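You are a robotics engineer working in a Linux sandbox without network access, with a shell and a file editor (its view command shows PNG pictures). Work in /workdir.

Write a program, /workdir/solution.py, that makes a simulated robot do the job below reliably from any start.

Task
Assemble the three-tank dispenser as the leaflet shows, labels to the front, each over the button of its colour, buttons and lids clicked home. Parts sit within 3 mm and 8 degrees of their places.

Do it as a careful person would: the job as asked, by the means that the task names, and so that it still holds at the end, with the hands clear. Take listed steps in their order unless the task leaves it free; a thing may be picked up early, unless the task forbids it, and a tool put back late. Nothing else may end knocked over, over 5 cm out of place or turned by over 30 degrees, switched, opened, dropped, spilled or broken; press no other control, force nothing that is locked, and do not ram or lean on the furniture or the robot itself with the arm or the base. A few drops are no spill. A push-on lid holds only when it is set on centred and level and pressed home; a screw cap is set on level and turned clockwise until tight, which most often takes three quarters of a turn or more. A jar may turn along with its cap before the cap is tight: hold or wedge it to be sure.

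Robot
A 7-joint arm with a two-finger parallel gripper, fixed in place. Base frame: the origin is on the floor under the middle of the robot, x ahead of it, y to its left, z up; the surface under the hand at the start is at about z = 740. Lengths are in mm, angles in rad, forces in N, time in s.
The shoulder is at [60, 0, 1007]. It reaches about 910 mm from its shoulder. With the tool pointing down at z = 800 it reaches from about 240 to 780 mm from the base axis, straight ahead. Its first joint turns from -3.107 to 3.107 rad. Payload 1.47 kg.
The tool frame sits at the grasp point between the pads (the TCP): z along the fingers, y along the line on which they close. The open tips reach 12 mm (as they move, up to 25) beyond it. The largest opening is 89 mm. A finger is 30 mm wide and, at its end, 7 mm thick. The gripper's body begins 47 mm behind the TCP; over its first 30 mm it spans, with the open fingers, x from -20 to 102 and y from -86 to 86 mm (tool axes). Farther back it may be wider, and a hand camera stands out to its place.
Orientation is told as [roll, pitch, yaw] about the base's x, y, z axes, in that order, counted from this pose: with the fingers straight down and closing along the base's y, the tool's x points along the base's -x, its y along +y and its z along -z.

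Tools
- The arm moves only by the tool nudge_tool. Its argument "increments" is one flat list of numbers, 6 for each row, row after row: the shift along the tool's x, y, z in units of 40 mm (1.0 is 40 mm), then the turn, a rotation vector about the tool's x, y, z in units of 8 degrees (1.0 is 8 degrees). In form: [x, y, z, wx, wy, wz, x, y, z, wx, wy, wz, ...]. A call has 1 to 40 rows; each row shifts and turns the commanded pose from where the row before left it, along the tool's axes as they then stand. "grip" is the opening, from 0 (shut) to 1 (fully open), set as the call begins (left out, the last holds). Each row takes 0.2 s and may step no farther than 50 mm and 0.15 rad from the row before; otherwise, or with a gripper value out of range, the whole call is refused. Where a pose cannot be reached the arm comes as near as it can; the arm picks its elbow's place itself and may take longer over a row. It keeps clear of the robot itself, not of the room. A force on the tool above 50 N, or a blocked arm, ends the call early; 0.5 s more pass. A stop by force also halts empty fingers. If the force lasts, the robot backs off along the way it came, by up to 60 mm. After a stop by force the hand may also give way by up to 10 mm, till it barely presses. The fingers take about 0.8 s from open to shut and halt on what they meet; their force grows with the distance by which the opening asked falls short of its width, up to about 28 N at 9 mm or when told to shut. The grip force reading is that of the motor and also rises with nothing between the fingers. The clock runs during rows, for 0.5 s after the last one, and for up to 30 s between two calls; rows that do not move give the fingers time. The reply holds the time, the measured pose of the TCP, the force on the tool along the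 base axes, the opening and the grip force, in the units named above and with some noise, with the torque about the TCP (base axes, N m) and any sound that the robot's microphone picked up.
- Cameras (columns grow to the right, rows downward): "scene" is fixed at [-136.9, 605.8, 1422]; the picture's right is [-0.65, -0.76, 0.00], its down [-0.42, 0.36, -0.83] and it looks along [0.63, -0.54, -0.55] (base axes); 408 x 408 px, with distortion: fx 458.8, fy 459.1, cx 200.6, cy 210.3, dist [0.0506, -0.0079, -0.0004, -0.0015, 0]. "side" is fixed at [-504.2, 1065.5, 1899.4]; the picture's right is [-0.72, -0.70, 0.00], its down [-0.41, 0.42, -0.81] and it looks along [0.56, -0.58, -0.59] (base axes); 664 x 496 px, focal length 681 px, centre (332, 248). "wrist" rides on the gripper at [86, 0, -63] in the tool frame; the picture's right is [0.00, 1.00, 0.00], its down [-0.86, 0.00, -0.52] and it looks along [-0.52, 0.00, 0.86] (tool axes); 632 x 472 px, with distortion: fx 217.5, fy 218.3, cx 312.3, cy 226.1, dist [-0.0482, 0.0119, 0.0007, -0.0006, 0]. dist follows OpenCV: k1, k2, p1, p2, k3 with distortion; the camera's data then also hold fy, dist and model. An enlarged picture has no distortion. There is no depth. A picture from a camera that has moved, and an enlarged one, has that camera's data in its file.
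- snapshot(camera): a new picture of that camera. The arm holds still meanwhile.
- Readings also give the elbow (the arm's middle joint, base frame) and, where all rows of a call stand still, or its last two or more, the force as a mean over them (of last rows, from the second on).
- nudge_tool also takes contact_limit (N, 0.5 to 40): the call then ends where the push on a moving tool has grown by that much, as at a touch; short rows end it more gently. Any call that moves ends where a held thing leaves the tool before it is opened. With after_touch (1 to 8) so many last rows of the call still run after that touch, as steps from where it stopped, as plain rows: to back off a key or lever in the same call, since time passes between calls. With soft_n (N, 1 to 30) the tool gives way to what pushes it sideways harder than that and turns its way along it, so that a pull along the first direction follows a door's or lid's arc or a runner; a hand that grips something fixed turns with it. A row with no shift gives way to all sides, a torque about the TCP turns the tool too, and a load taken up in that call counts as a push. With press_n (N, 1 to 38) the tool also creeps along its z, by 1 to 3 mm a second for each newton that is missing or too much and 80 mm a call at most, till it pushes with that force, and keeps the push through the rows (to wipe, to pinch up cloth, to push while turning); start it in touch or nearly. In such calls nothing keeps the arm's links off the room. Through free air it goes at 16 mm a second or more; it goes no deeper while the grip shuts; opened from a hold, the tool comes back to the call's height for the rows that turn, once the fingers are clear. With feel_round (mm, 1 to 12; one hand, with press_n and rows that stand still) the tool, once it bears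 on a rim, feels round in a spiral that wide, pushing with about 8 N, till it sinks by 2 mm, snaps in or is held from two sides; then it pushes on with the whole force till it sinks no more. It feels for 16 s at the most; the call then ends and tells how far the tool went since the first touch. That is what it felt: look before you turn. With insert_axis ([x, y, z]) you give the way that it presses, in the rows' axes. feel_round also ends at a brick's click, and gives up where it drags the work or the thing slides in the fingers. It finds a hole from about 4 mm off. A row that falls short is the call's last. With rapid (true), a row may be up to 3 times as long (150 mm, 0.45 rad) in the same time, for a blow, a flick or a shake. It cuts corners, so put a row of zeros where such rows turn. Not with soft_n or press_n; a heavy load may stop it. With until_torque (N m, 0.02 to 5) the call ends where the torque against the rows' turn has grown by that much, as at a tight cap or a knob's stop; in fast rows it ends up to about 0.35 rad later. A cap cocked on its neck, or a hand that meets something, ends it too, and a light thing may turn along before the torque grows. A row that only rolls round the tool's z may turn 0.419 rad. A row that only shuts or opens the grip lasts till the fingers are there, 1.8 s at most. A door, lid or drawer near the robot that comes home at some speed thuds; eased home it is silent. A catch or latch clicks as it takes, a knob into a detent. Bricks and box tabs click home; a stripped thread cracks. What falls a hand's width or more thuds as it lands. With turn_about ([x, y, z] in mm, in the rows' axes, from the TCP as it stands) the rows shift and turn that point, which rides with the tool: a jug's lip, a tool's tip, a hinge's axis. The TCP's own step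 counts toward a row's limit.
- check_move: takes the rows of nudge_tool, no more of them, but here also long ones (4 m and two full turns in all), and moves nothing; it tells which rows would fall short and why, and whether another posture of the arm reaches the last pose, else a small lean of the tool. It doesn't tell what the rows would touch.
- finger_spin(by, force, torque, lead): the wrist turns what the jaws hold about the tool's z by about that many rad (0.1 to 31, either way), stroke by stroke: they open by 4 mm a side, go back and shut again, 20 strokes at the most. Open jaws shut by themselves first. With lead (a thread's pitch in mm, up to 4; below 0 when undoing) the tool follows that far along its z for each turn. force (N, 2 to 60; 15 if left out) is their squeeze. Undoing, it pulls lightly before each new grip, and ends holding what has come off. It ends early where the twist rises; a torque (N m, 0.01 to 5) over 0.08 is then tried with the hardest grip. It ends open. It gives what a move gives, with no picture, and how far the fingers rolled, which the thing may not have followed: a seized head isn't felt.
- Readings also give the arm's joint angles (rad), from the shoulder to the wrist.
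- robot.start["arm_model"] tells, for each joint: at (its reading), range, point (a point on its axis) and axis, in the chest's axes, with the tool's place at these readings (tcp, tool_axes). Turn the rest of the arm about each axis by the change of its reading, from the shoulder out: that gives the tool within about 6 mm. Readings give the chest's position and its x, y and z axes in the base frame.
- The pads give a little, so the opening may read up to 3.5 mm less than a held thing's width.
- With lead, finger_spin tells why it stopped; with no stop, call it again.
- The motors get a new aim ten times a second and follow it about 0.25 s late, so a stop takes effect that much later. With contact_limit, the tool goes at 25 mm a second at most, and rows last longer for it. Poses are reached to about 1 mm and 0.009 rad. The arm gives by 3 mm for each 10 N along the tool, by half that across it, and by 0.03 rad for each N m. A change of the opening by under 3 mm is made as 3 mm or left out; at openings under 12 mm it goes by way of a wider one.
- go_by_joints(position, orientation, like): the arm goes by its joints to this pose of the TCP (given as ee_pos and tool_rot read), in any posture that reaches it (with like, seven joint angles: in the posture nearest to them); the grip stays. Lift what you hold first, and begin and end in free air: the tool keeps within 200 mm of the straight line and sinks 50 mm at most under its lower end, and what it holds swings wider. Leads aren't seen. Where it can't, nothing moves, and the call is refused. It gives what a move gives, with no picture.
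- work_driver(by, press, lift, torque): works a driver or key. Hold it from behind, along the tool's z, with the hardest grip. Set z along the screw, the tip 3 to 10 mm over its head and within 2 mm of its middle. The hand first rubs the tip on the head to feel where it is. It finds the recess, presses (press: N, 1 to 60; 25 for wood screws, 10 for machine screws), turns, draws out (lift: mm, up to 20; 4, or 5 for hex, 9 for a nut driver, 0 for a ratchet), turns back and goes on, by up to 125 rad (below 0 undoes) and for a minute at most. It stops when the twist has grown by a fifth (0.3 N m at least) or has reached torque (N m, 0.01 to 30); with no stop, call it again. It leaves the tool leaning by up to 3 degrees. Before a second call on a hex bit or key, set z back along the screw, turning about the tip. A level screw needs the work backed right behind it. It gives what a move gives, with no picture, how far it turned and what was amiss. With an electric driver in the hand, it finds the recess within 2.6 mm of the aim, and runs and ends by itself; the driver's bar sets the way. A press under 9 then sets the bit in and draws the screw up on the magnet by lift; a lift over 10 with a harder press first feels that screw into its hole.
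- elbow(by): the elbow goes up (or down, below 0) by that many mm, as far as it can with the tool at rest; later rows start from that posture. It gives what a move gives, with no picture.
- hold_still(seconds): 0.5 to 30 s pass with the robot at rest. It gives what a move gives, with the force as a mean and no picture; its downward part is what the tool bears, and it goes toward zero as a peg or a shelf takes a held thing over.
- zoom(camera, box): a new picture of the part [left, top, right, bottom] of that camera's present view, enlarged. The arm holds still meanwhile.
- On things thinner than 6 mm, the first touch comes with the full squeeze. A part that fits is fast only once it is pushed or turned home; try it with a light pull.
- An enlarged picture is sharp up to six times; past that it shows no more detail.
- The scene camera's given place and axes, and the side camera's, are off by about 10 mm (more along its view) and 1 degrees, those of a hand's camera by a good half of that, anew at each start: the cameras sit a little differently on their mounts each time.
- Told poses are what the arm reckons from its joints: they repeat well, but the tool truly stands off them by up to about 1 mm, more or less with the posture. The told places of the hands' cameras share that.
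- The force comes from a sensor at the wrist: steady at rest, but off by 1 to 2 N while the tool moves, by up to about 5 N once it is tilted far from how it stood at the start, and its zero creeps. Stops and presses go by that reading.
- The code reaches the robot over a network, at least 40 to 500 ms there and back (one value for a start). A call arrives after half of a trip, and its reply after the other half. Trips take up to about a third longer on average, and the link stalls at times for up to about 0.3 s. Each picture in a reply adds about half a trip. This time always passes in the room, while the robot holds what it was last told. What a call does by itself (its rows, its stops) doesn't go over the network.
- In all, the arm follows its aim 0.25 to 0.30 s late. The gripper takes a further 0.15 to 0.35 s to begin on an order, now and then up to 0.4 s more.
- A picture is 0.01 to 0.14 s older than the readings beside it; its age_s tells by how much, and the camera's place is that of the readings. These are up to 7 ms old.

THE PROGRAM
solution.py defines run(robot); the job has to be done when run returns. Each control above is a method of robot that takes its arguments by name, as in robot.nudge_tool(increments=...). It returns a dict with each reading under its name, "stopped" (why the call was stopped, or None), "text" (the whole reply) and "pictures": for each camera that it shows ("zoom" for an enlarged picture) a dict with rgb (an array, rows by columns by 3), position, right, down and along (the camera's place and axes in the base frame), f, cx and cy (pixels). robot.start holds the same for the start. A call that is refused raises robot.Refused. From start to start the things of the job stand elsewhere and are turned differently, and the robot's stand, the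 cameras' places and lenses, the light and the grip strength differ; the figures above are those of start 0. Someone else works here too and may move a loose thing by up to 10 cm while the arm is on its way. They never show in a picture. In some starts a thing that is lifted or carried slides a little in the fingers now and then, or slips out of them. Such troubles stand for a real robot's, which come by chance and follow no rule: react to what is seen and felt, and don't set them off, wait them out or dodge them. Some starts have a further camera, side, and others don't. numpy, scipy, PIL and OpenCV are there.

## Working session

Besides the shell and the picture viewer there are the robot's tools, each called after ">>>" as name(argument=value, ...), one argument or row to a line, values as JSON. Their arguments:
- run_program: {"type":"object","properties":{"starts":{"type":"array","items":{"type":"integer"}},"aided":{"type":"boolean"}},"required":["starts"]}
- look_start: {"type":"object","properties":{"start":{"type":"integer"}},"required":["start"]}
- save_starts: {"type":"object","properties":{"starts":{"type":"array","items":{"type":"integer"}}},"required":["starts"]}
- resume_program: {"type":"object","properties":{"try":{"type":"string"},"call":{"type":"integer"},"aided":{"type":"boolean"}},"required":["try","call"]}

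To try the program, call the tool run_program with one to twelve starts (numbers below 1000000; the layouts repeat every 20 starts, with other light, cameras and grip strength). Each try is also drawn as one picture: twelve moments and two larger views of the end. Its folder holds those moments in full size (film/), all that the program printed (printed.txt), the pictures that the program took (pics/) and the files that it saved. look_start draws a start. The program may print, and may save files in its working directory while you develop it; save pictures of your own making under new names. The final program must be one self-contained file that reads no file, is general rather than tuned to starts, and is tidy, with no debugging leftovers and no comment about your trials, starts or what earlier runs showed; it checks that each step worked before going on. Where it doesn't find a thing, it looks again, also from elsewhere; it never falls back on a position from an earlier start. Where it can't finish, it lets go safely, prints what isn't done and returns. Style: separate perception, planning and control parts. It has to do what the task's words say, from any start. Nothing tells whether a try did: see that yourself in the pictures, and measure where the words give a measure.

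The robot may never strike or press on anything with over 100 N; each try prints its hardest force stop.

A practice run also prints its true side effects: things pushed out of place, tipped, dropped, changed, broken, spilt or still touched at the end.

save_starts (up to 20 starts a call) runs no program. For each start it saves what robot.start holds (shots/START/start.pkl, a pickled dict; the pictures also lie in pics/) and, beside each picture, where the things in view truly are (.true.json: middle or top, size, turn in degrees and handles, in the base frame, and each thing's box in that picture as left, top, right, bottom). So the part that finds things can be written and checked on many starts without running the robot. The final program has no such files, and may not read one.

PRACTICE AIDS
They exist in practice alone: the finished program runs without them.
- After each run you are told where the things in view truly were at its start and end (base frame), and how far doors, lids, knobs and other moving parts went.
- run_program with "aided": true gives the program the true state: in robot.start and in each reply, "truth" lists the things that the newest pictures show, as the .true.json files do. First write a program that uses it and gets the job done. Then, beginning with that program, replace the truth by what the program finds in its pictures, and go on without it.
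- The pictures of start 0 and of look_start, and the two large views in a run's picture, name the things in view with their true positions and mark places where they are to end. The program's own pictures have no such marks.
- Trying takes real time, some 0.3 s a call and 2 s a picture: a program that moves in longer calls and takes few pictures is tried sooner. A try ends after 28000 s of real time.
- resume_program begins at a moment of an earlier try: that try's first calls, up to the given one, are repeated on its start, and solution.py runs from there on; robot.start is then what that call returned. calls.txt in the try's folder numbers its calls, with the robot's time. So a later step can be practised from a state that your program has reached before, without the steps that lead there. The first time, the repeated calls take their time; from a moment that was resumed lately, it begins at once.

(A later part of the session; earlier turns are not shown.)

```bash
cd /workdir; sed -n 1,290p src/50*.py
```

```text
# ======================================================================================
# Planning: postures, clearances, grasps and routes
# ======================================================================================

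class Kinematics:
    """The arm's model, for telling what it reaches and which way round the hand has to turn."""

    def __init__(self, start):
        model, chest = start["arm_model"], shift(*start["chest position"])
        chest[:3, :3] = np.array(start["chest axes"]).T
        self.zero, self.limits = np.array(model["at"]), np.array(model["range"]).T
        self.points = apply(chest, model["point"])
        self.axes = np.array(model["axis"]) @ chest[:3, :3].T
        self.axes /= np.linalg.norm(self.axes, axis=1, keepdims=True)
        self.tool = chest @ shift(*model["tcp"])
        self.tool[:3, :3] = Rotation.from_matrix(
            chest[:3, :3] @ np.array(model["tool_axes"]).T).as_matrix()
        self.shoulder = self.points[0]

    def forward(self, angles):
        """Tool poses, joint points and joint axes for rows of joint angles."""
        count = len(angles)
        vectors = (angles - self.zero)[..., None] * self.axes
        turns = Rotation.from_rotvec(vectors.reshape(-1, 3)).as_matrix().reshape(count, 7, 3, 3)
        chain, step = np.tile(np.eye(4), (2, count, 1, 1))
        points, axes = np.empty((2, count, 7, 3))
        for joint, (point, axis) in enumerate(zip(self.points, self.axes)):
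            points[:, joint] = chain[:, :3, :3] @ point + chain[:, :3, 3]
            axes[:, joint] = chain[:, :3, :3] @ axis
            step[:, :3, :3], step[:, :3, 3] = turns[:, joint], point - turns[:, joint] @ point
            chain = chain @ step
        return chain @ self.tool, points, axes

    def solve(self, poses, seeds, rounds=24):
        """Joint angles from these seeds for these poses, and how awkward each is (inf: no reach)."""
        poses, angles = np.array(poses), np.array(seeds, float)
        low, high = self.limits
        for firmness in np.geomspace(30, 3e4, rounds):
            tools, points, axes = self.forward(angles)
            twisted = poses[:, :3, :3] @ tools[:, :3, :3].transpose(0, 2, 1)
            error = np.c_[(poses - tools)[:, :3, 3] / 300, Rotation.from_matrix(twisted).as_rotvec()]
            slopes = np.dstack([np.cross(axes, tools[:, None, :3, 3] - points) / 300, axes])
            strain = angles.clip(low + 0.45, high - 0.45) - angles
            matrix = firmness * slopes @ slopes.transpose(0, 2, 1)
            matrix += np.eye(7) * (0.5 + ELBOW_PULL + 12 * (strain != 0))[:, None]
            vector = firmness * slopes @ error[..., None]
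            vector += (12 * strain - ELBOW_PULL * angles)[..., None]
            step = np.linalg.solve(matrix, vector)[..., 0]
            angles += step / np.maximum(np.abs(step).max(1, keepdims=True) / 0.35, 1)
        strain = np.abs(angles.clip(low + 0.45, high - 0.45) - angles)
        reached = (np.linalg.norm(error, axis=1) < 4e-3) & (strain.max(1) < 0.3) & (angles[:, 5] > -0.7)
        return angles, np.where(reached, 3 * strain.sum(1) + 0.5 * np.abs(angles[:, 4]), np.inf)

    def bearing(self, points):
        return np.arctan2(points[..., 1] - self.shoulder[1], points[..., 0] - self.shoulder[0])

    def roll(self, poses, near=0.0):
        """About the last joint's angle with the elbow upright, wound as near as can be to a given one."""
        yaw = np.arctan2(-poses[..., 0, 1], poses[..., 1, 1])
        return near + wrap(self.bearing(poses[..., :3, 3]) - yaw + np.pi - near)

    def postures(self, poses, now):
        """For each pose an elbow-up posture, with the last joint wound the easier way."""
        poses = np.array(poses)
        bearing, roll = self.bearing(poses[:, :3, 3]), self.roll(poses)
        seeds = np.tile([0, 0, 0, 1.3, 0, 1.3, 0], (2, len(poses), 1))
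        seeds[..., 6] = roll, roll - 2 * np.pi * np.sign(roll)
        swivel = 2 * (seeds[..., 6] - seeds[..., 6].clip(-2.6, 2.6)).clip(-0.5, 0.5)
        seeds[..., 0], seeds[..., 2], seeds[..., 4] = bearing - swivel, swivel, 0.6 * swivel
        angles, cost = self.solve(np.concatenate([poses, poses]), seeds.reshape(-1, 7))
        angles, cost = angles.reshape(2, -1, 7), cost.reshape(2, -1)
        best = np.argmin(cost + 0.25 * np.abs(angles - now).max(2), 0), np.arange(len(poses))
        return angles[best], cost[best]

    def plain_postures(self, bearing, now):
        """Postures with the upper arm and the tool upright, high over the table."""
        return [np.array([bearing + aside, 0, 0, bend, 0, np.pi - bend, np.clip(now[6], -1.6, 1.6)])
                for bend in (1.85, 1.5) for aside in (0.35, 0.6, 0.0, 0.85)]


ELBOW_PULL = np.array([0, 0, 0.25, 0, 1.0, 0, 0])


@functools.lru_cache(maxsize=None)
def skin(piece, spacing=7.0):
    """Points spread over a solid piece's surface."""
    points = [piece.points]
    for corners in piece.points[ConvexHull(piece.points).simplices]:
        count = int(np.linalg.norm(corners - np.roll(corners, 1, 0), axis=1).max() / spacing) + 1
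        parts = [(i, j, count - i - j) for i in range(count + 1) for j in range(count + 1 - i)]
        points.append(np.array(parts) @ corners / count)
    points = np.concatenate(points)
    points = points[np.unique((points / spacing * 1.5).round(), axis=0, return_index=True)[1]]
    return points + piece.radius * np.sign(points - piece.points.mean(0))


def shape_points(shape):
    return np.concatenate([skin(piece) for piece in shape if piece.solid])


def hand_points(gap, held=None):
    """Points on the hand and on what it holds (a shape and its pose), in the tool's axes."""
    points = [skin(piece, 12.0 if piece in HAND_BODY else 6.0) for piece in hand_shape(gap)]
    return np.concatenate(points + ([apply(held[1], shape_points(held[0]))] if held else []))


class Obstacles:
    """Placed shapes, ready for distance checks."""

    def __init__(self, placed):
        self.pieces = []
        for shape, pose in placed:
            for piece in shape:
                if piece.solid:
                    corners = apply(pose, piece.points)
                    self.pieces.append((piece.planes @ inverse(pose), corners.min(0) - piece.radius,
                                        corners.max(0) + piece.radius))

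    def clearance(self, points, least=30.0):
        """The least distance of the points from the shapes, up to a limit."""
        low, high = points.min(0), points.max(0)
        for planes, near, far in self.pieces:
            if least > 0 and (near - least < high).all() and (far + least > low).all():
                close = points[((points > near - least) & (points < far + least)).all(1)]
                if len(close):
                    least = min(least, (close @ planes[:, :3].T + planes[:, 3]).max(1).min())
        return least

    def along(self, poses, points, least=30.0, step=20.0):
        """The same for points that are carried along straight lines through the poses."""
        least = self.clearance(apply(poses[-1], points), least)
        for a, b in zip(poses, poses[1:]):
            for part in np.linspace(0, 1, int(apart(a, b) / step) + 1, endpoint=False):
                least = self.clearance(apply(between(a, b, part), points), least)
        return least


class Relief:
    """The height of the highest thing over each cell of the table and of the room round it."""

    CELL, CORNER, SIZE = 4.0, np.array([-500.0, -1200.0]), (425, 600)

    def __init__(self, placed, floor):
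        self.heights = np.full(self.SIZE, floor, np.float32)
        for planes, near, far in Obstacles(placed).pieces:
            low, high = (self.cell_of(corner).clip(0, self.SIZE) for corner in (near, far + self.CELL))
            cells = np.stack(np.meshgrid(*map(np.arange, low, high), indexing="ij"), -1)
            rooms = -((cells + 0.5) * self.CELL + self.CORNER) @ planes[:, :2].T - planes[:, 3]
            steep = np.where(planes[:, 2] < 0, -1, 1) * np.maximum(np.abs(planes[:, 2]), 1e-6)
            tops, bottoms = (rooms / steep)[..., steep > 0].min(-1), (rooms / steep)[..., steep < 0].max(-1)
            patch = self.heights[low[0]:high[0], low[1]:high[1]]
            patch[:] = np.maximum(patch, np.where(tops >= bottoms, tops, floor))

    def cell_of(self, points):
        return ((points[..., :2] - self.CORNER) / self.CELL).astype(int)

    def widened(self, margin):
        relief, size = copy.copy(self), 2 * round(margin / self.CELL) + 1
        relief.heights = cv2.dilate(self.heights, cv2.getStructuringElement(cv2.MORPH_ELLIPSE, (size, size)))
        return relief

    def lift(self, clouds):
        """How far each cloud of points has to be raised to lie on top of everything."""
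        cells = self.cell_of(clouds).clip(0, np.array(self.SIZE) - 1)
        return (self.heights[cells[..., 0], cells[..., 1]] - clouds[..., 2]).max(-1)


class Course:
    """The hand's way between two poses by two corners: x, y and the part of the turn done there."""

    PARTS = np.linspace(0, 1, 97)

    def __init__(self, kinematics, scene, start, goal, rolls, points, load):
        self.kinematics, self.table, self.rolls, self.load = kinematics, scene.table, rolls, load
        self.start, self.goal = start, goal
        self.swing = np.diff(kinematics.bearing(np.array([start, goal])[:, :3, 3]))[0] - (rolls[1] - rolls[0])
        self.tip = untwist(inverse(start) @ turn(z=-self.swing) @ goal)[3:]
        self.sweep = 110 * np.hypot(self.swing, np.linalg.norm(self.tip))
        self.turns = np.array([self.turned(part)[:3, :3] for part in self.PARTS])
        keep = np.unique(np.concatenate([underside(points @ self.turns[k].T) for k in (0, 48, -1)]))
        self.bodies = (points[keep] @ self.turns.transpose(0, 2, 1)).astype(np.float32)
        relief = Relief(scene.fixtures() + [thing.placed for thing in scene.loose], scene.table.height)
        self.tight, self.wide = relief.widened(4), relief.widened(14 if load is not None else 24)
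        self.least = self.table.height + (FREE_AIR if load is None else 0) - self.bodies[..., 2].min(1)

    def turned(self, part):
        return turn(z=part * self.swing) @ shift(*-self.start[:3, 3]) @ self.start @ turn(*part * self.tip)

    def track(self, corners):
        """Rows of x, y, z and the part of the turn along a way, and what that way costs."""
        corners = np.vstack([[*self.start[:2, 3], 0], corners, [*self.goal[:2, 3], 1]])
        marks = np.r_[0, np.cumsum(np.linalg.norm(np.diff(corners, axis=0) * (1, 1, self.sweep), axis=1))]
        along = np.linspace(0, marks[-1], int(marks[-1] / 10) + 2)
        x, y, part = (np.interp(along, marks, column) for column in corners.T)
        which = (part * (len(self.PARTS) - 1)).round().astype(int)
        clouds = self.bodies[which] + np.c_[x, y, 0 * x][:, None].astype(np.float32)
        tight, wide = self.tight.lift(clouds), self.wide.lift(clouds)
        narrow = wide > tight + 130
        z = np.where(narrow | (np.minimum(along, along[-1] - along) < 28), tight, wide)
        z = np.maximum(z + (CARRY_GAP if self.load is not None else 25), self.least[which])
        z[[0, -1]] = np.maximum(z[[0, -1]], (self.start[2, 3], self.goal[2, 3]))
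        z = (z - (2.0 if self.load is not None else 0.8) * np.abs(along - along[:, None])).max(1)
        rows = np.c_[x, y, z, part]
        rows = np.vstack([[*self.start[:3, 3], 0], rows, [*self.goal[:3, 3], 1]])
        steps = np.linalg.norm(np.diff(rows, axis=0) * (1, 1, 1, self.sweep), axis=1)
        price = 1 + self.risk(rows, self.turns[np.r_[0, which, -1]]) + 25 * np.r_[0, narrow, 0]
        return rows, steps @ (price[1:] + price[:-1]) / 2

    def risk(self, rows, turns):
        """What speaks against each place: the arm's limits, and how far a load would fall."""
        kinematics, places = self.kinematics, rows[:, :3]
        wrist = places - 270 * turns[:, :, 2] - kinematics.shoulder
        bearing = kinematics.bearing(places)
        roll = self.rolls[0] + bearing - bearing[0] - rows[:, 3] * self.swing
        risk = 0
        for value, limit in ((np.linalg.norm(wrist, axis=1), 660), (100 * np.abs(roll), 300),
                             (-np.linalg.norm(wrist[:, :2], axis=1), -300),
                             (-np.linalg.norm((places - kinematics.shoulder)[:, :2], axis=1), -300)):
            risk = risk + (value - max(limit, value[0], value[-1])).clip(0)
        if self.load is not None:
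            middle = places + turns @ self.load.mean(0)
            fall = places[:, 2] + (turns[:, 2] @ self.load.T).min(1) - self.table.height
            risk += fall.clip(0) / 25 + (50 + fall.clip(0, 80) - self.table.inside(middle)).clip(0) / 15
        return risk

    def best(self):
        """The poses of the cheapest way that a search finds."""
        ends = np.array([[*self.start[:2, 3], 0], [*self.goal[:2, 3], 1]])
        corners = np.linspace(*ends, 4)[1:3]
        rows, cost = self.track(corners)
        direct = apart(self.start, self.goal) + self.sweep
        chance = np.random.default_rng(0)
        for spread in np.geomspace(1, 0.06, 400) if self.load is not None or cost > 1.3 * direct + 300 else ():
            trial = corners + chance.normal(size=(2, 3)) * (160, 160, 0.6) * spread * (chance.random((2, 1)) < 0.75)
            trial[:, 2] = np.sort(trial[:, 2].clip(0, 1))
            other, price = self.track(trial)
            if price < cost - 1:
                corners, rows, cost = trial, other, price
        marks = np.r_[0, np.cumsum(np.linalg.norm(np.diff(rows, axis=0) * (1, 1, 1, self.sweep), axis=1) + 1e-6)]
        pace = np.maximum(np.diff(marks) / (15 if self.load is not None else 32), np.diff(rows[:, 3]) * self.sweep / 14)
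        times = np.r_[0, np.cumsum(pace)]
        moments = np.unique(np.concatenate([np.linspace(times[a], times[b], int(times[b] - times[a]) + 2)
                                            for a, b in ((0, 1), (1, -2), (-2, -1))]))[1:]
        return [shift(*row[:3]) @ self.turned(row[3])
                for row in np.transpose([np.interp(moments, times, column) for column in rows.T])]


def underside(points, cell=8.0):
    """The numbers of the lowest point over each cell."""
    order = np.argsort(points[:, 2])
    return order[np.unique((points[order, :2] / cell).round(), axis=0, return_index=True)[1]]


def viewpoint(target, distance, yaw, tilt):
    """The hand's pose from which the camera looks at the target from this far."""
    pose = hand_pose((0, 0, 0), yaw, tilt)
    return shift(*(target - apply(pose @ CAMERA_IN_TOOL, (0, 0, distance)))) @ pose


def overhead_views(table, shoulder, x, y):
    """Poses for looking straight down on a place of the table, the nearest first."""
    place = apply(table.axes, (x, y, 0))
    out = (place - shoulder) * (1, 1, 0)
    reach = np.linalg.norm(out)
    return [viewpoint(place + out * (radius / reach - 1), 455, heading(table.axes) + np.pi, deg(31))
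            for radius in np.linspace(max(reach, 410), 520, 4)]


@dataclass(frozen=True)
class Handling:
    """How a kind of part is held and put in. Places are in the part's or the housing's axes."""
    width: float     # between the pads
    tips: float      # height of the lowest finger corner over the part's base
    middle: tuple    # x and z of the point at which the pads bear
    yaws: tuple      # the hand's possible turns about the part, in degrees
    seat: tuple      # x and z of the part's place in the housing
    entry: tuple     # x and z from the seat: two free stops on the way in
    rim: float       # how far before the seat a part that misses is stopped
    press: tuple     # the opening, and x and z of the finger tips, for pressing it home
    across: tuple    # the width, and x and z of the pads, for taking it when it has fallen over
    clicks: bool = False

    @property
    def way(self):
        """The direction in which the part goes home at last."""
        return np.array([1.0, 0.0, 0.0]) if self.entry[-1][0] else -UP


ANY_YAW = tuple(range(-165, 181, 15))
HANDLING = {
```

```bash
cd /workdir; sed -n 290,530p src/50*.py
```

```text
HANDLING = {
    "tray": Handling(width=14, tips=3, middle=(-65, 13), yaws=(0, 180), seat=(-19.6, PLATE_TOP),
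                     entry=((-100, 13), (-5, 12)), rim=7, press=(0, -90, 8), across=()),
    "button": Handling(width=26, tips=3, middle=(-7, 13), yaws=(0, 180), seat=(-46, 71),
                       entry=((-24, 0), (-17, 0)), rim=12, press=(0, -25, 4), across=(26, 0, 13), clicks=True),
    "valve": Handling(width=12, tips=43, middle=(0, 51), yaws=ANY_YAW, seat=(0, 68),
                      entry=((0, 45), (0, 35)), rim=30, press=(0, 0, 60), across=(36, 0, 36)),
    "ring": Handling(width=32, tips=1, middle=(0, 4), yaws=ANY_YAW, seat=(0, 110),
                     entry=((0, 33), (0, 23)), rim=18, press=(17, 0, 8), across=(32, 0, 4)),
    "tank": Handling(width=50, tips=65, middle=(0, 77), yaws=(0, 90, -90, 180), seat=(0, 118),
                     entry=((0, 25), (0, 15)), rim=10, press=(43, 0, 90), across=(50, 0, 65)),
    "lid": Handling(width=17.5, tips=12, middle=(0, 19), yaws=ANY_YAW, seat=(0, 201),
                    entry=((0, 22), (0, 12)), rim=7, press=(0, 0, 25), across=(51, 0, 9), clicks=True)}
TILTS = (0, -8, 8, -16, 16, -24, -30)
FREE_AIR, CARRY_GAP = 115.0, 18.0


def seat_of(kind, bay, housing):
    x, z = HANDLING[kind].seat
    return housing @ shift(x, BAY_Y[bay], z)


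def way_in(kind, seat):
    return [seat @ shift(x, 0, z) for x, z in HANDLING[kind].entry] + [seat]


def hand_on(kind, yaw, tilt):
    """The hand's pose in a part's axes. A tilted hand takes a low part with its lower corner."""
    how = HANDLING[kind]
    x, z = how.middle
    aside = np.clip(tilt / deg(16), -1, 1) * 6 * (kind in ("ring", "lid"))
    pose = hand_pose((x, 0, z), yaw, tilt) @ shift(aside)
    sink = (pose[2, 3] - how.tips - 15 * abs(np.sin(tilt))) / np.cos(tilt)
    return pose @ shift(z=sink - finger_reach(how.width))


def headroom(hand, width):
    """How far the hand stays over the plane z = 0. Its body counts as lower than it is."""
    points = hand_points(width + 14)
    return (apply(hand, points)[:, 2] - 9 * (points[:, 2] < -25)).min()


@functools.lru_cache(maxsize=None)
def hands_across(kind, tilt):
    """The hand's poses, in a fallen part's axes, that take it across its y axis; the most upright first."""
    (width, x, z), rest, hands = HANDLING[kind].across, resting(kind, tilt), []
    own = apply(rest, shape_points(SHAPES[kind]))
    for slant, yaw in itertools.product(sorted(range(-48, 69, 6), key=abs), (0, np.pi)):
        hand = hand_pose(apply(rest, (x, 0, z)), yaw, deg(slant))
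        inside = apply(inverse(hand), own)
        inside = inside[(np.abs(inside[:, 0]) < 17) & (np.abs(inside[:, 1]) > 10)]
        hand = hand @ shift(z=min(10, 35 + inside[:, 2].min()) - finger_reach(width))
        lift = max(2 - headroom(hand, width), 0)
        if lift < 10:
            hands.append(inverse(rest) @ shift(z=lift) @ hand)
    return hands


def righted(tilt):
    """The tilt at which a fallen part is set down next: a quarter turn is as much as the hand can do."""
    return int(np.sign(tilt) * max(abs(tilt) - 90, 0))


def can_set_down(kind, hand, tilt):
    return headroom(resting(kind, tilt) @ hand, HANDLING[kind].across[0]) > -5


def next_hand(kind, tilt):
    """The hand's pose with which a part that rests at this tilt is best taken up again."""
    if not tilt or tilt not in RESTS[kind]:
        return inverse(resting(kind, tilt)) @ hand_on(kind, 0, 0)
    return next(hand for hand in hands_across(kind, tilt) if can_set_down(kind, hand, righted(tilt)))


@dataclass
class Grasp:
    thing: Thing
    part: np.ndarray    # the thing's pose, turned within its symmetry to face the hand
    hand: np.ndarray    # the hand's pose in these axes
    width: float
    cost: float
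    gap: float = 0.0
    in_way: list = field(default_factory=list)

    @property
    def pose(self):
        return self.part @ self.hand


def grasps_on(thing):
    """All the ways to take a thing."""
    kind, how, period = thing.kind, HANDLING[thing.kind], deg(RESTS[thing.kind][thing.tilt])
    if thing.tilt:
        parts = [thing.ground @ turn(z=spin) @ resting(kind, thing.tilt) for spin in np.arange(0, 6.2, period)]
        return [Grasp(thing, part, hand, how.across[0], 2 * lean(part @ hand @ FINGERS_DOWN))
                for part in parts for hand in hands_across(kind, thing.tilt)]
    grasps = []
    for yaw, tilt in itertools.product(deg(how.yaws), deg(TILTS)):
        aside = yaw if kind == "tank" else wrap(yaw, period) if period else 0.0
        cost = abs(tilt) * (3 + (tilt > 0)) + 0.7 * min(abs(aside), 1.5)
        grasps.append(Grasp(thing, thing.pose @ turn(z=yaw - aside), hand_on(kind, aside, tilt), how.width, cost))
    return grasps


class Planner:
    def __init__(self, kinematics, scene):
        self.kinematics, self.scene = kinematics, scene
        self.tried = []   # the hand's poses at earlier grasps, which are not taken again so readily

    def reach_costs(self, poses, now):
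        return self.kinematics.postures(poses, now)[1]

    def struck(self, poses, points, spare, but=None):
        """The loose things that points come near on their way through these poses."""
        return [thing for thing in self.scene.loose if thing is not but
                and Obstacles([thing.placed]).along(poses, points, spare) < spare]

    def can_insert(self, kind, hand, seat, now):
        poses = [pose @ hand for pose in way_in(kind, seat)]
        poses.insert(0, shift(z=50) @ poses[0])
        points = hand_points(HANDLING[kind].width + 9)
        return (np.isfinite(self.reach_costs(poses, now)).all()
                and Obstacles(self.scene.fixtures()).along(poses, points, 5.0) > 0.5)

    def choose(self, options, now, suits=lambda grasp: True):
        """The best of some grasps on one thing, with its opening and the loose things in its way."""
        if not options:
            return None
        thing, poses = options[0].thing, np.array([option.pose for option in options])
        costs = np.maximum(self.reach_costs(poses, now), self.reach_costs(shift(z=FREE_AIR) @ poses, now))
        for option, pose, cost in zip(options, poses, costs):
            option.cost += 0.5 * cost + 3 * sum(
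                apart(pose, other) < 25 and np.linalg.norm(untwist(inverse(other) @ pose)[3:]) < deg(25)
                for other in self.tried)
        fixed = Obstacles(self.scene.fixtures())
        loose = Obstacles([other.placed for other in self.scene.loose if other is not thing])
        best = None
        for option in sorted(options, key=lambda option: option.cost):
            if option.cost >= (best.cost if best else np.inf):
                break
            path = [shift(z=FREE_AIR) @ option.pose, shift(z=4) @ option.pose]
            for spare, extra in ((14, 0.0), (8, 0.6)):
                points = hand_points(option.width + spare)
                room = fixed.along(path, points, 16.0)
                if room < 3.5:
                    continue
                near = loose.along(path, points, room)
                in_way = self.struck(path, points, 3.5, thing) if near < 3.5 else []
                cost = option.cost + extra + (16 - max(near, 3.5)) ** 2 / 80 + 4 * len(in_way)
                if cost < (best.cost if best else np.inf) and suits(option):
                    best = replace(option, cost=cost, gap=option.width + spare, in_way=in_way)
                if near >= 16:
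                    break
        return best

    def grasp_for_seat(self, thing, seat, now):
        """The best grasp from which an upright part can be put in its seat."""
        kind, roll = thing.kind, self.kinematics.roll
        options = [replace(option, cost=option.cost + 0.125 * abs(roll(option.pose) - roll(seat @ option.hand)))
                   for option in grasps_on(thing) if kind == "tank" or option.hand[1, 1] > 0]
        grasp = self.choose(options, now, lambda option: self.can_insert(kind, option.hand, seat, now))
        if grasp:
            points = hand_points(HANDLING[kind].width + 9, (SHAPES[kind], inverse(grasp.hand)))
            poses = [pose @ grasp.hand for pose in way_in(kind, seat)]
            grasp.in_way += self.struck([shift(z=FREE_AIR) @ poses[0], *poses], points, 7.0, thing)
            grasp.in_way += self.contents(thing)
        return grasp

    def contents(self, thing):
        """What has fallen into a tray."""
        if thing.kind != "tray":
            return []
        return self.struck([thing.pose @ shift(z=5)], skin(SHAPES["tray"][0]), 0.1, thing)

    def grasp_for_righting(self, thing, now):
        """The best free grasp with which a fallen part can be turned toward upright and set down."""
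        tilt = righted(thing.tilt)
        grasp = self.choose([option for option in grasps_on(thing) if can_set_down(thing.kind, option.hand, tilt)], now)
        if grasp and not grasp.in_way and next(self.free_spots(thing, grasp.hand, tilt, now), None):
            return grasp
        return None

    def grasp_for_clearing(self, things, now):
        """A free grasp on one of these things, or else on something that hinders taking them."""
        queue = list(things)
        for thing in queue:
            grasp = self.choose(grasps_on(thing), now)
            if grasp and not grasp.in_way:
                return grasp
            queue += [other for other in (grasp.in_way if grasp else ()) if other not in queue]
        return None

    def free_spots(self, thing, hand, tilt, now, keep_free=()):
        """Yields the thing at places where this hand can set it down at a tilt, to be taken up again."""
        scene, rest = self.scene, resting(thing.kind, tilt)
        placed = scene.fixtures() + [other.placed for other in scene.loose if other is not thing]
        size = 60.0 if thing.kind == "tray" else 35.0
        spots = scene.table.grid(15.0).reshape(-1, 3)
        reach = np.linalg.norm((spots - self.kinematics.shoulder)[:, :2], axis=1)
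        spots = spots[(reach > 340) & (reach < 660) & (scene.table.inside(spots) > size)]
        room = np.min([depth_in(other, apply(inverse(pose), spots + z * UP))
                       for other, pose in [*placed, *keep_free] for z in (4, 36)], 0)
        cost = np.linalg.norm(spots - thing.pose[:3, 3], axis=1) / 12 - room.clip(None, size + 45)
        cost -= scene.table.inside(spots).clip(None, 90) / 2
        obstacles, reserved = Obstacles(placed), Obstacles(keep_free)
        own = apply(rest, shape_points(SHAPES[thing.kind]))
        hands = [rest @ hand, rest @ next_hand(thing.kind, tilt)]
        bodies = [own, *(apply(pose, hand_points(HANDLING[thing.kind].width + 30)) for pose in hands)]
        yaws = [0, 35, -35, 70, -70] + [105, -105, 140, -140, 180] * bool(thing.tilt)
        cost[room < size] = np.inf
        for _ in range(120):
            if np.isinf(cost.min(initial=np.inf)):
                return
            spot = spots[cost.argmin()]
            cost[np.linalg.norm(spots - spot, axis=1) < 25] = np.inf
            for yaw in deg(yaws):
                ground = shift(*spot) @ turn(z=heading(scene.table.axes) + yaw)
                path = [shift(z=FREE_AIR) @ ground, ground]
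                if (scene.table.inside(apply(ground, own)).min() > 12
                        and reserved.clearance(apply(ground, own), 10.0) >= 10
                        and all(obstacles.along(path, points, 12.0) >= 12 for points in bodies)
                        and self.reach_costs([stop @ pose for stop in path for pose in hands], now).max() < 1.6):
                    yield replace(thing, pose=ground @ rest, tilt=tilt)
                    break

    def course(self, start, goal, now, points, load=None):
        """Poses that lead the hand from start to goal; None if the goal is out of reach.

        An empty hand stays above everything loose. A load (its points in the tool's axes) is
        carried no higher than the things in its way ask for.
        """
        (posture,), (cost,) = self.kinematics.postures([goal], now)
        if not np.isfinite(cost):
            return None
        rolls = self.kinematics.roll(start, now[6]), self.kinematics.roll(goal, posture[6])
        return Course(self.kinematics, self.scene, start, goal, rolls, points, load).best()
```

```bash
cd /workdir; cat src/60*.py src/65*.py
```

```text
# ======================================================================================
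# Control: the arm and its camera
# ======================================================================================

class Trouble(Exception):
    """A step did not go as planned."""


class NoWay(Trouble):
    """The arm can't get to a pose."""


class Missing(Trouble):
    """A part is nowhere to be found."""


class Arm:
    """Moves the hand, and keeps track of the pose that it was last told to take."""

    def __init__(self, robot):
        self.robot, self.clicks = robot, 0
        self._read(robot.start)
        self.aim = self.pose.copy()

    def _read(self, reply):
        self.gap, self.angles = reply["finger_gap"], np.array(reply["joint angles"])
        self.force, self.moment = np.array(reply.get("mean force", reply["force"])), np.array(reply["moment"])
        self.pose = shift(*reply["ee_pos"])
        self.pose[:3, :3] = Rotation.from_euler("xyz", reply["tool_rot"]).as_matrix()
        self.pose = self.pose @ FINGERS_DOWN
        self.clicks += any(word in str(reply.get("heard", "")) for word in ("snap", "click"))

    def _call(self, control, aim, **arguments):
        """Runs a control that should end at the aim. Gives the reason if it ended early."""
        try:
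            reply = getattr(self.robot, control)(**arguments)
        except self.robot.Refused as refusal:
            raise NoWay(str(refusal)) from refusal
        self._read(reply)
        short = "out of reach" in reply["text"]
        self.aim = self.pose.copy() if reply["stopped"] or short else aim.copy()
        if short:
            raise NoWay("the arm fell short of its aim")
        return reply["stopped"]

    def _rows(self, poses):
        steps = [untwist(inverse(a) @ b) for a, b in zip([self.aim, *poses], poses)]
        return (np.array(steps) / np.repeat([40.0, deg(8)], 3)).ravel().tolist()

    def _nudge(self, poses, **options):
        for first in range(0, len(poses), 40):
            some = poses[first:first + 40]
            stopped = self._call("nudge_tool", some[-1], increments=self._rows(some), **options)
            if stopped:
                return stopped
        return None

    def _line(self, target, step):
        angle = np.linalg.norm(untwist(inverse(self.aim) @ target)[3:])
        count = int(max(apart(self.aim, target) / step, angle / 0.1)) + 1
        return [between(self.aim, target, (k + 1) / count) for k in range(count)]

    def reaches(self, poses):
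        """Tells whether the arm, as it stands, can follow these poses."""
        some = poses[::-(len(poses) // 40 + 1)][::-1]
        try:
            text = self.robot.check_move(increments=self._rows(some))["text"]
            LOG("  check", text[:300]) if "every row is in reach" not in text else None
            return "every row is in reach" in text
        except self.robot.Refused:
            return False

    def follow(self, poses):
        stopped = self._nudge(poses)
        if stopped:
            raise Trouble(stopped)

    def move(self, target, step=20.0, rest=0):
        """Goes along a straight line, and stands still for some rows."""
        self.follow(self._line(target, step) + [target] * rest)

    def feel(self, target, limit=5.0, step=4.0):
        """Goes slowly along a straight line. Tells whether it was stopped on the way."""
        return bool(self._nudge(self._line(target, step), contact_limit=limit))

    def approach(self, target):
        """Goes slowly to a pose that should be free."""
        if self.feel(target, 6.0, 8.0):
            raise Trouble("the hand met something on its way")

    def settle(self, target, within=0.5, free=UP):
        """Corrects the aim until the hand is at the target; along one direction less exactly."""
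        for _ in range(3):
            error = untwist(inverse(self.pose) @ target)
            off = self.pose[:3, :3] @ error[:3]
            if np.linalg.norm(off - 0.5 * free * (off @ free)) < within and np.linalg.norm(error[3:]) < 0.013:
                break
            self.move(self.aim @ twist(error * (1.0 if np.linalg.norm(off) > 2 else 0.6)))

    def push(self, way, step, unloaded):
        """Pushes on by a step and gives way to side forces. Gives the force against the way."""
        load = self.force - unloaded
        side = load - way * (load @ way)
        self.move(shift(*way * step + (0.2 * side).clip(-1.5, 1.5)) @ self.aim, rest=2)
        return -(self.force - unloaded) @ way

    def feel_round(self, way):
        """Feels round for the opening with what the hand holds."""
        self._nudge([self.aim] * 2, press_n=10, feel_round=4, insert_axis=(way @ self.aim[:3, :3]).tolist())
        self.aim = self.pose.copy()

    def relax(self, unloaded):
        """Eases off until the hand hardly bears on anything."""
        for _ in range(5):
            load = self.force - unloaded
            if np.linalg.norm(load) < 4:
                break
            self.move(between(self.aim, self.pose, 0.8) if np.linalg.norm(load) > 10
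                      else shift(*0.25 * load) @ self.aim, rest=2)

    def grip(self, gap):
        self._nudge([self.aim], grip=float(np.clip(gap / FULL_GAP, 0, 1)))

    def weigh(self):
        """The force reading at rest."""
        self._nudge([self.aim] * 2)
        return self.force

    def swing(self, pose, posture):
        """Goes to a pose by the joints."""
        angles = Rotation.from_matrix((pose @ FINGERS_DOWN)[:3, :3]).as_euler("xyz")
        stopped = self._call("go_by_joints", pose, position=pose[:3, 3].tolist(),
                             orientation=angles.tolist(), like=posture.tolist())
        if stopped:
            raise Trouble(stopped)


class Camera:
    """Takes the wrist camera's pictures."""

    def __init__(self, arm):
        self.arm, self.rig = arm, Rig()
        self.lens = arm.robot.start["pictures"]["wrist"]
        self.size = np.array(self.lens["rgb"].shape[1::-1])

    def view(self, picture):
        return View(picture, self.rig, self.arm.pose, self.arm.gap)

    def whole(self):
        return self.view(self.arm.robot.snapshot(camera="wrist")["pictures"]["wrist"])

    def part(self, middle, times):
        half = self.size / 2 / np.clip(times, 1, 6)
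        middle = np.clip(middle, half, self.size - half)
        corners = np.r_[middle - half, middle + half].round().astype(int)
        return self.view(self.arm.robot.zoom(camera="wrist", box=corners.tolist())["pictures"]["zoom"])

    def halves(self):
        """Two enlarged pictures of what the gripper leaves in sight."""
        return [self.part(self.size * (x, 0.37), 2) for x in (0.26, 0.74)]

    def close(self, points, margin=8.0):
        """An enlarged picture that holds these points, with a margin in mm."""
        local = apply(inverse(self.arm.pose @ self.rig.place @ self.rig.mount), points)
        depth = local[:, 2:].clip(40)
        flat = (local[:, :2] / depth).clip(-1.5, 1.5)
        flat *= 1 + self.lens["dist"][0] * (flat ** 2).sum(1, keepdims=True)
        low, high = (flat - margin / depth).min(0), (flat + margin / depth).max(0)
        middle = (low + high) / 2 * self.lens["f"] + (self.lens["cx"], self.lens["cy"])
        return self.part(middle, (self.size / (high - low) / self.lens["f"]).min())


# ======================================================================================
# Control: getting about and looking round
# ======================================================================================

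class Worker:
    """Takes the hand through the room and keeps the scene up to date."""

    def __init__(self, robot):
        self.arm, self.kinematics = Arm(robot), Kinematics(robot.start)
        self.camera = Camera(self.arm)
        groups = [[self.camera.view(picture) if name == "wrist" else View(picture, Rig())]
                  for name, picture in robot.start["pictures"].items()]
        self.scene = Scene(find_table(groups, TABLE_HEIGHT))
        self.planner = Planner(self.kinematics, self.scene)
        self.held = None
        self.bay_hues = None
        self.stale = False   # whether things may lie otherwise than the scene has them
        self.lost = dict.fromkeys(SHAPES, 0)

    def points(self):
        return hand_points(self.arm.gap, self.held and self.held.placed)

    def rise(self):
        """Lifts the hand straight up, over everything loose."""
        lift = self.scene.table.height + FREE_AIR - apply(self.arm.aim, self.points())[:, 2].min()
        if lift > 5:
            self.arm.move(shift(z=lift) @ self.arm.aim)

    def glide(self, goal):
        """Goes to a pose, over or round whatever is in the way. Tells whether there was a way."""
        arm = self.arm
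        course = self.planner.course(arm.aim, goal, arm.angles, self.points(), self.held and self.held.corners)
        if not course or not arm.reaches(course):
            LOG("  NOWAY", goal[:3, 3], bool(course))
            return False
        arm.follow(course)
        return True

    def untangle(self):
        """Brings the arm back to its plain posture, at a place where that hardly moves the hand."""
        fixed = Obstacles(self.scene.fixtures())
        for posture in self.kinematics.plain_postures(heading(self.scene.table.axes), self.arm.angles):
            pose = self.kinematics.forward(posture[None])[0][0]
            if fixed.clearance(apply(pose, self.points()), 40.0) >= 40 and self.glide(pose):
                with contextlib.suppress(NoWay):
                    return self.arm.swing(pose, posture)
        return None

    def travel(self, goal):
        if not self.held and abs(self.arm.angles[2]) > 1.0 and apart(self.arm.pose, goal) > 170:
            self.untangle()
        if self.glide(goal):
            return
        if not self.held and np.isfinite(self.planner.reach_costs([goal], self.arm.angles)[0]):
            self.untangle()
            if self.glide(goal):
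                return
        raise NoWay("there is no clear way")

    def go_above(self, pose):
        """Goes to where the hand is just over everything loose, straight above a pose."""
        lift = self.scene.table.height + FREE_AIR - apply(pose, self.points())[:, 2].min()
        self.travel(shift(z=max(lift, 45)) @ pose)

    def visit(self, poses):
        """Goes to the first of these poses that can be reached."""
        fixed = Obstacles(self.scene.fixtures() + [thing.placed for thing in self.scene.loose])
        for pose in poses:
            try:
                if fixed.clearance(apply(pose, self.points())) > 12:
                    self.travel(pose)
                    return True
            except NoWay:
                continue
        return False

    def overhead(self, x, ys):
        """Pictures from above a row of places on the table, the nearer end first."""
        table, views = self.scene.table, []
        backward = apply(inverse(table.axes), self.arm.pose[:3, 3])[1] > ys.mean()
        for y in ys[::-1] if backward else ys:
            if self.visit(overhead_views(table, self.kinematics.shoulder, x, y)):
                views += self.camera.halves()
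        return views

    def front_row(self, attempt):
        table = self.scene.table
        inset, margin = ((140, 190), (60, 120), (220, 260))[attempt % 3]
        return self.overhead(table.low[0] + inset, np.linspace(table.low[1] + margin, table.high[1] - margin, 5))

    def back_row(self, attempt):
        table = self.scene.table
        middle = apply(inverse(table.axes), self.scene.housing[:3, 3])[1] + (0, -60, 60)[attempt % 3]
        return self.overhead(table.high[0] - 100, middle + np.array([-130, 30, 220]))

    def find_fixtures(self):
        """Finds the table's edges, the housing and the leaflet; gives the views that show them."""
        scene, views = self.scene, []
        for attempt in range(3):
            views += self.front_row(attempt)
            scene.table = find_table([views], scene.table.height)
            survey = Survey(views, scene.table)
            housing, leaflet = survey.find_housing(), survey.find_leaflet()
            if housing is not None and leaflet is not None:
                scene.housing = find_mount(survey.nearest(housing, 3), HOUSING, housing)
                scene.leaflet = scene.housing @ inverse(housing) @ leaflet
                return views
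        raise Trouble("the housing and the leaflet were not found")

    def calibrate(self, overhead):
        """Finds the camera's mount and the housing's pose, from several sides and by a touch."""
        scene, arm = self.scene, self.arm
        views = Survey(overhead, scene.table).nearest(scene.housing, 3)
        for y, *angles in ((0, 100, 5), (-30, -80, 5), (-40, 0, 5), (50, 0, -12)):
            views += self.look_from(scene.housing @ shift(-10, y, 80), apply(scene.housing, corners_of(HOUSING)),
                                    [angles], (290, 350, 420))
        fingers = [view.with_hand() for view in overhead[:12]]
        rough = find_mount(views, HOUSING, scene.housing)
        fit = fit_shape(views, HOUSING, rough, (5, 5, 3, 0, 0, 0.03), (3, 2, 2, 1.5, 1),
                        noise=ROUGH_NOISE, finger_views=fingers)
        if fit.match < 0.5:
            raise Trouble("the views of the housing don't agree")
        scene.housing = fit.pose
        on_shelf = scene.housing @ hand_pose((0, 40, SHELF_TOP + finger_reach(0)), 0)
        arm.grip(0)
        self.travel(shift(z=25) @ on_shelf)
        if not arm.feel(shift(z=-12) @ on_shelf):
            raise Trouble("the housing is not where it was seen")
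        arm.move(shift(z=-2) @ arm.aim, rest=2)
        scene.housing = shift(z=arm.pose[2, 3] - on_shelf[2, 3]) @ scene.housing
        arm.move(shift(z=25) @ arm.aim)
        scene.housing = fit_shape(views, HOUSING, scene.housing, (5, 5, 0, 0, 0, 0.01),
                                  (2, 1.5, 1, 1, 0.7, 0.7, 0.5), finger_views=fingers).pose
        scene.table = find_table([overhead], scene.housing[2, 3])

    def look_from(self, target, points, angles, distances):
        """Yields enlarged pictures of some points from each reachable yaw and tilt (degrees) about a pose."""
        for yaw, tilt in angles:
            if self.visit(viewpoint(target[:3, 3], far, heading(target) + deg(yaw), deg(tilt)) for far in distances):
                yield self.camera.close(points, 15)

    def search_ledges(self, views, missing):
        """Looks for parts that have fallen on the housing, at a seat or into the tray."""
        scene, housing = self.scene, self.scene.housing
        views = [*views, *self.look_from(housing @ shift(-25, 0, 60), apply(housing, corners_of(HOUSING)),
                                         ((-40, -10), (0, -20), (0, 20), (40, -10)), (300, 350, 420))]
        for kind in filter(missing.get, missing):
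            rim = HANDLING[kind].rim
            ledges = [(housing @ shift(-35, 0, PLATE_TOP), (65, 150, 0)), (housing @ shift(z=SHELF_TOP), (22, 120, 0))]
            ledges += [(tray.pose @ shift(z=TRAY_FLOOR), (36, 88, 0)) for tray in scene.loose if tray.kind == "tray"]
            ledges += [(seat_of(kind, bay, housing) @ shift(z=rim / 2), (12, 12, rim / 2 + 1)) for bay in range(3)
                       if (kind, bay) not in scene.fitted and HANDLING[kind].way[2]]
            found = Survey(views, scene.table).search_ledges(kind, missing[kind], ledges, scene.everything())
            LOG("  on ledges", [(t.kind, t.tilt, t.pose[:3, 3].round().tolist(), round(float(t.match), 2)) for t in found])
            scene.loose += found
        return views

    def study_tank(self, tank, views, fallen):
        """Finds which end of a tank is up and where its label is, if need be from closer by."""
        scene, blockers = self.scene, self.scene.everything(but=tank)
        front = heading(scene.table.axes) - heading(tank.ground)
        yaws = sorted((45, -45, 135, -135), key=lambda yaw: abs(wrap(deg(yaw) - front)))
        closer = self.look_from(tank.ground @ shift(z=40), tank.corners, [(yaw, -12) for yaw in yaws], (240, 300, 380))
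        while True:
            tank = right_end_up(views, tank, blockers) if fallen else tank
            tank = tank if tank.tilt else read_label(views, tank, scene.wood, blockers)
            view = next(closer, None) if tank.hue is None and not tank.tilt else None
            if view is None:
                LOG("  tank", tank.tilt, tank.hue)
                return tank
            views = [*views, view]

    def missing(self):
        """How many parts of each kind are neither fitted nor known to lie about."""
        kinds = [thing.kind for thing in [*self.scene.loose, *self.scene.fitted.values()]]
        return {kind: (1 if kind == "tray" else len(BAY_Y)) - kinds.count(kind) for kind in SHAPES}

    def survey(self, views=()):
        """Finds the loose parts. While any is newly missing it looks again, from other places."""
        scene = self.scene
        for attempt in range(3):
            fallen = not views
            if not views:
                self.rise()
                self.arm.grip(FULL_GAP)
                views = self.front_row(attempt) + self.back_row(attempt)
            survey = Survey(views, scene.table)
            scene.wood, leaflet, scene.loose = survey.wood, survey.find_leaflet(), []
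            scene.leaflet = scene.leaflet if leaflet is None else leaflet
            scene.loose = survey.find_parts(self.missing(), scene.everything(), fallen)
            if fallen and any(self.missing().values()):
                views = self.search_ledges(views, self.missing())
            LOG("SURVEY", [(t.kind, t.tilt, *t.pose[:2, 3].round().tolist(), round(float(t.match), 2)) for t in scene.loose])
            if attempt == 2 or all(count <= self.lost[kind] for kind, count in self.missing().items()):
                break
            views = ()
        self.lost, self.stale = self.missing(), False
        for index, thing in enumerate(scene.loose):
            if thing.kind == "tank":
                scene.loose[index] = self.study_tank(thing, views, fallen)

    def read_leaflet(self, views):
        """Reads which colour belongs in which bay, if need be from closer by."""
        scene = self.scene
        plan = scene.leaflet @ SHEET_PLAN
        corners = apply(plan, [(0, y, z) for y in (-70, 70) for z in (-38, 38)])
        closer = self.look_from(plan, corners, ((0, -25), (25, -25), (-25, -25), (0, -10)), (260, 320, 400))
        for some in itertools.chain([views], ([view] for view in closer)):
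            self.bay_hues = read_leaflet(some, scene.leaflet, scene.wood, scene.everything()[1:])
            if self.bay_hues:
                return
        raise Trouble("the leaflet can't be read")

    def get_bearings(self):
        self.arm.grip(FULL_GAP)
        views = self.find_fixtures()
        views += self.back_row(0)
        self.calibrate(views)
        self.survey(views)
        self.read_leaflet(views)
```

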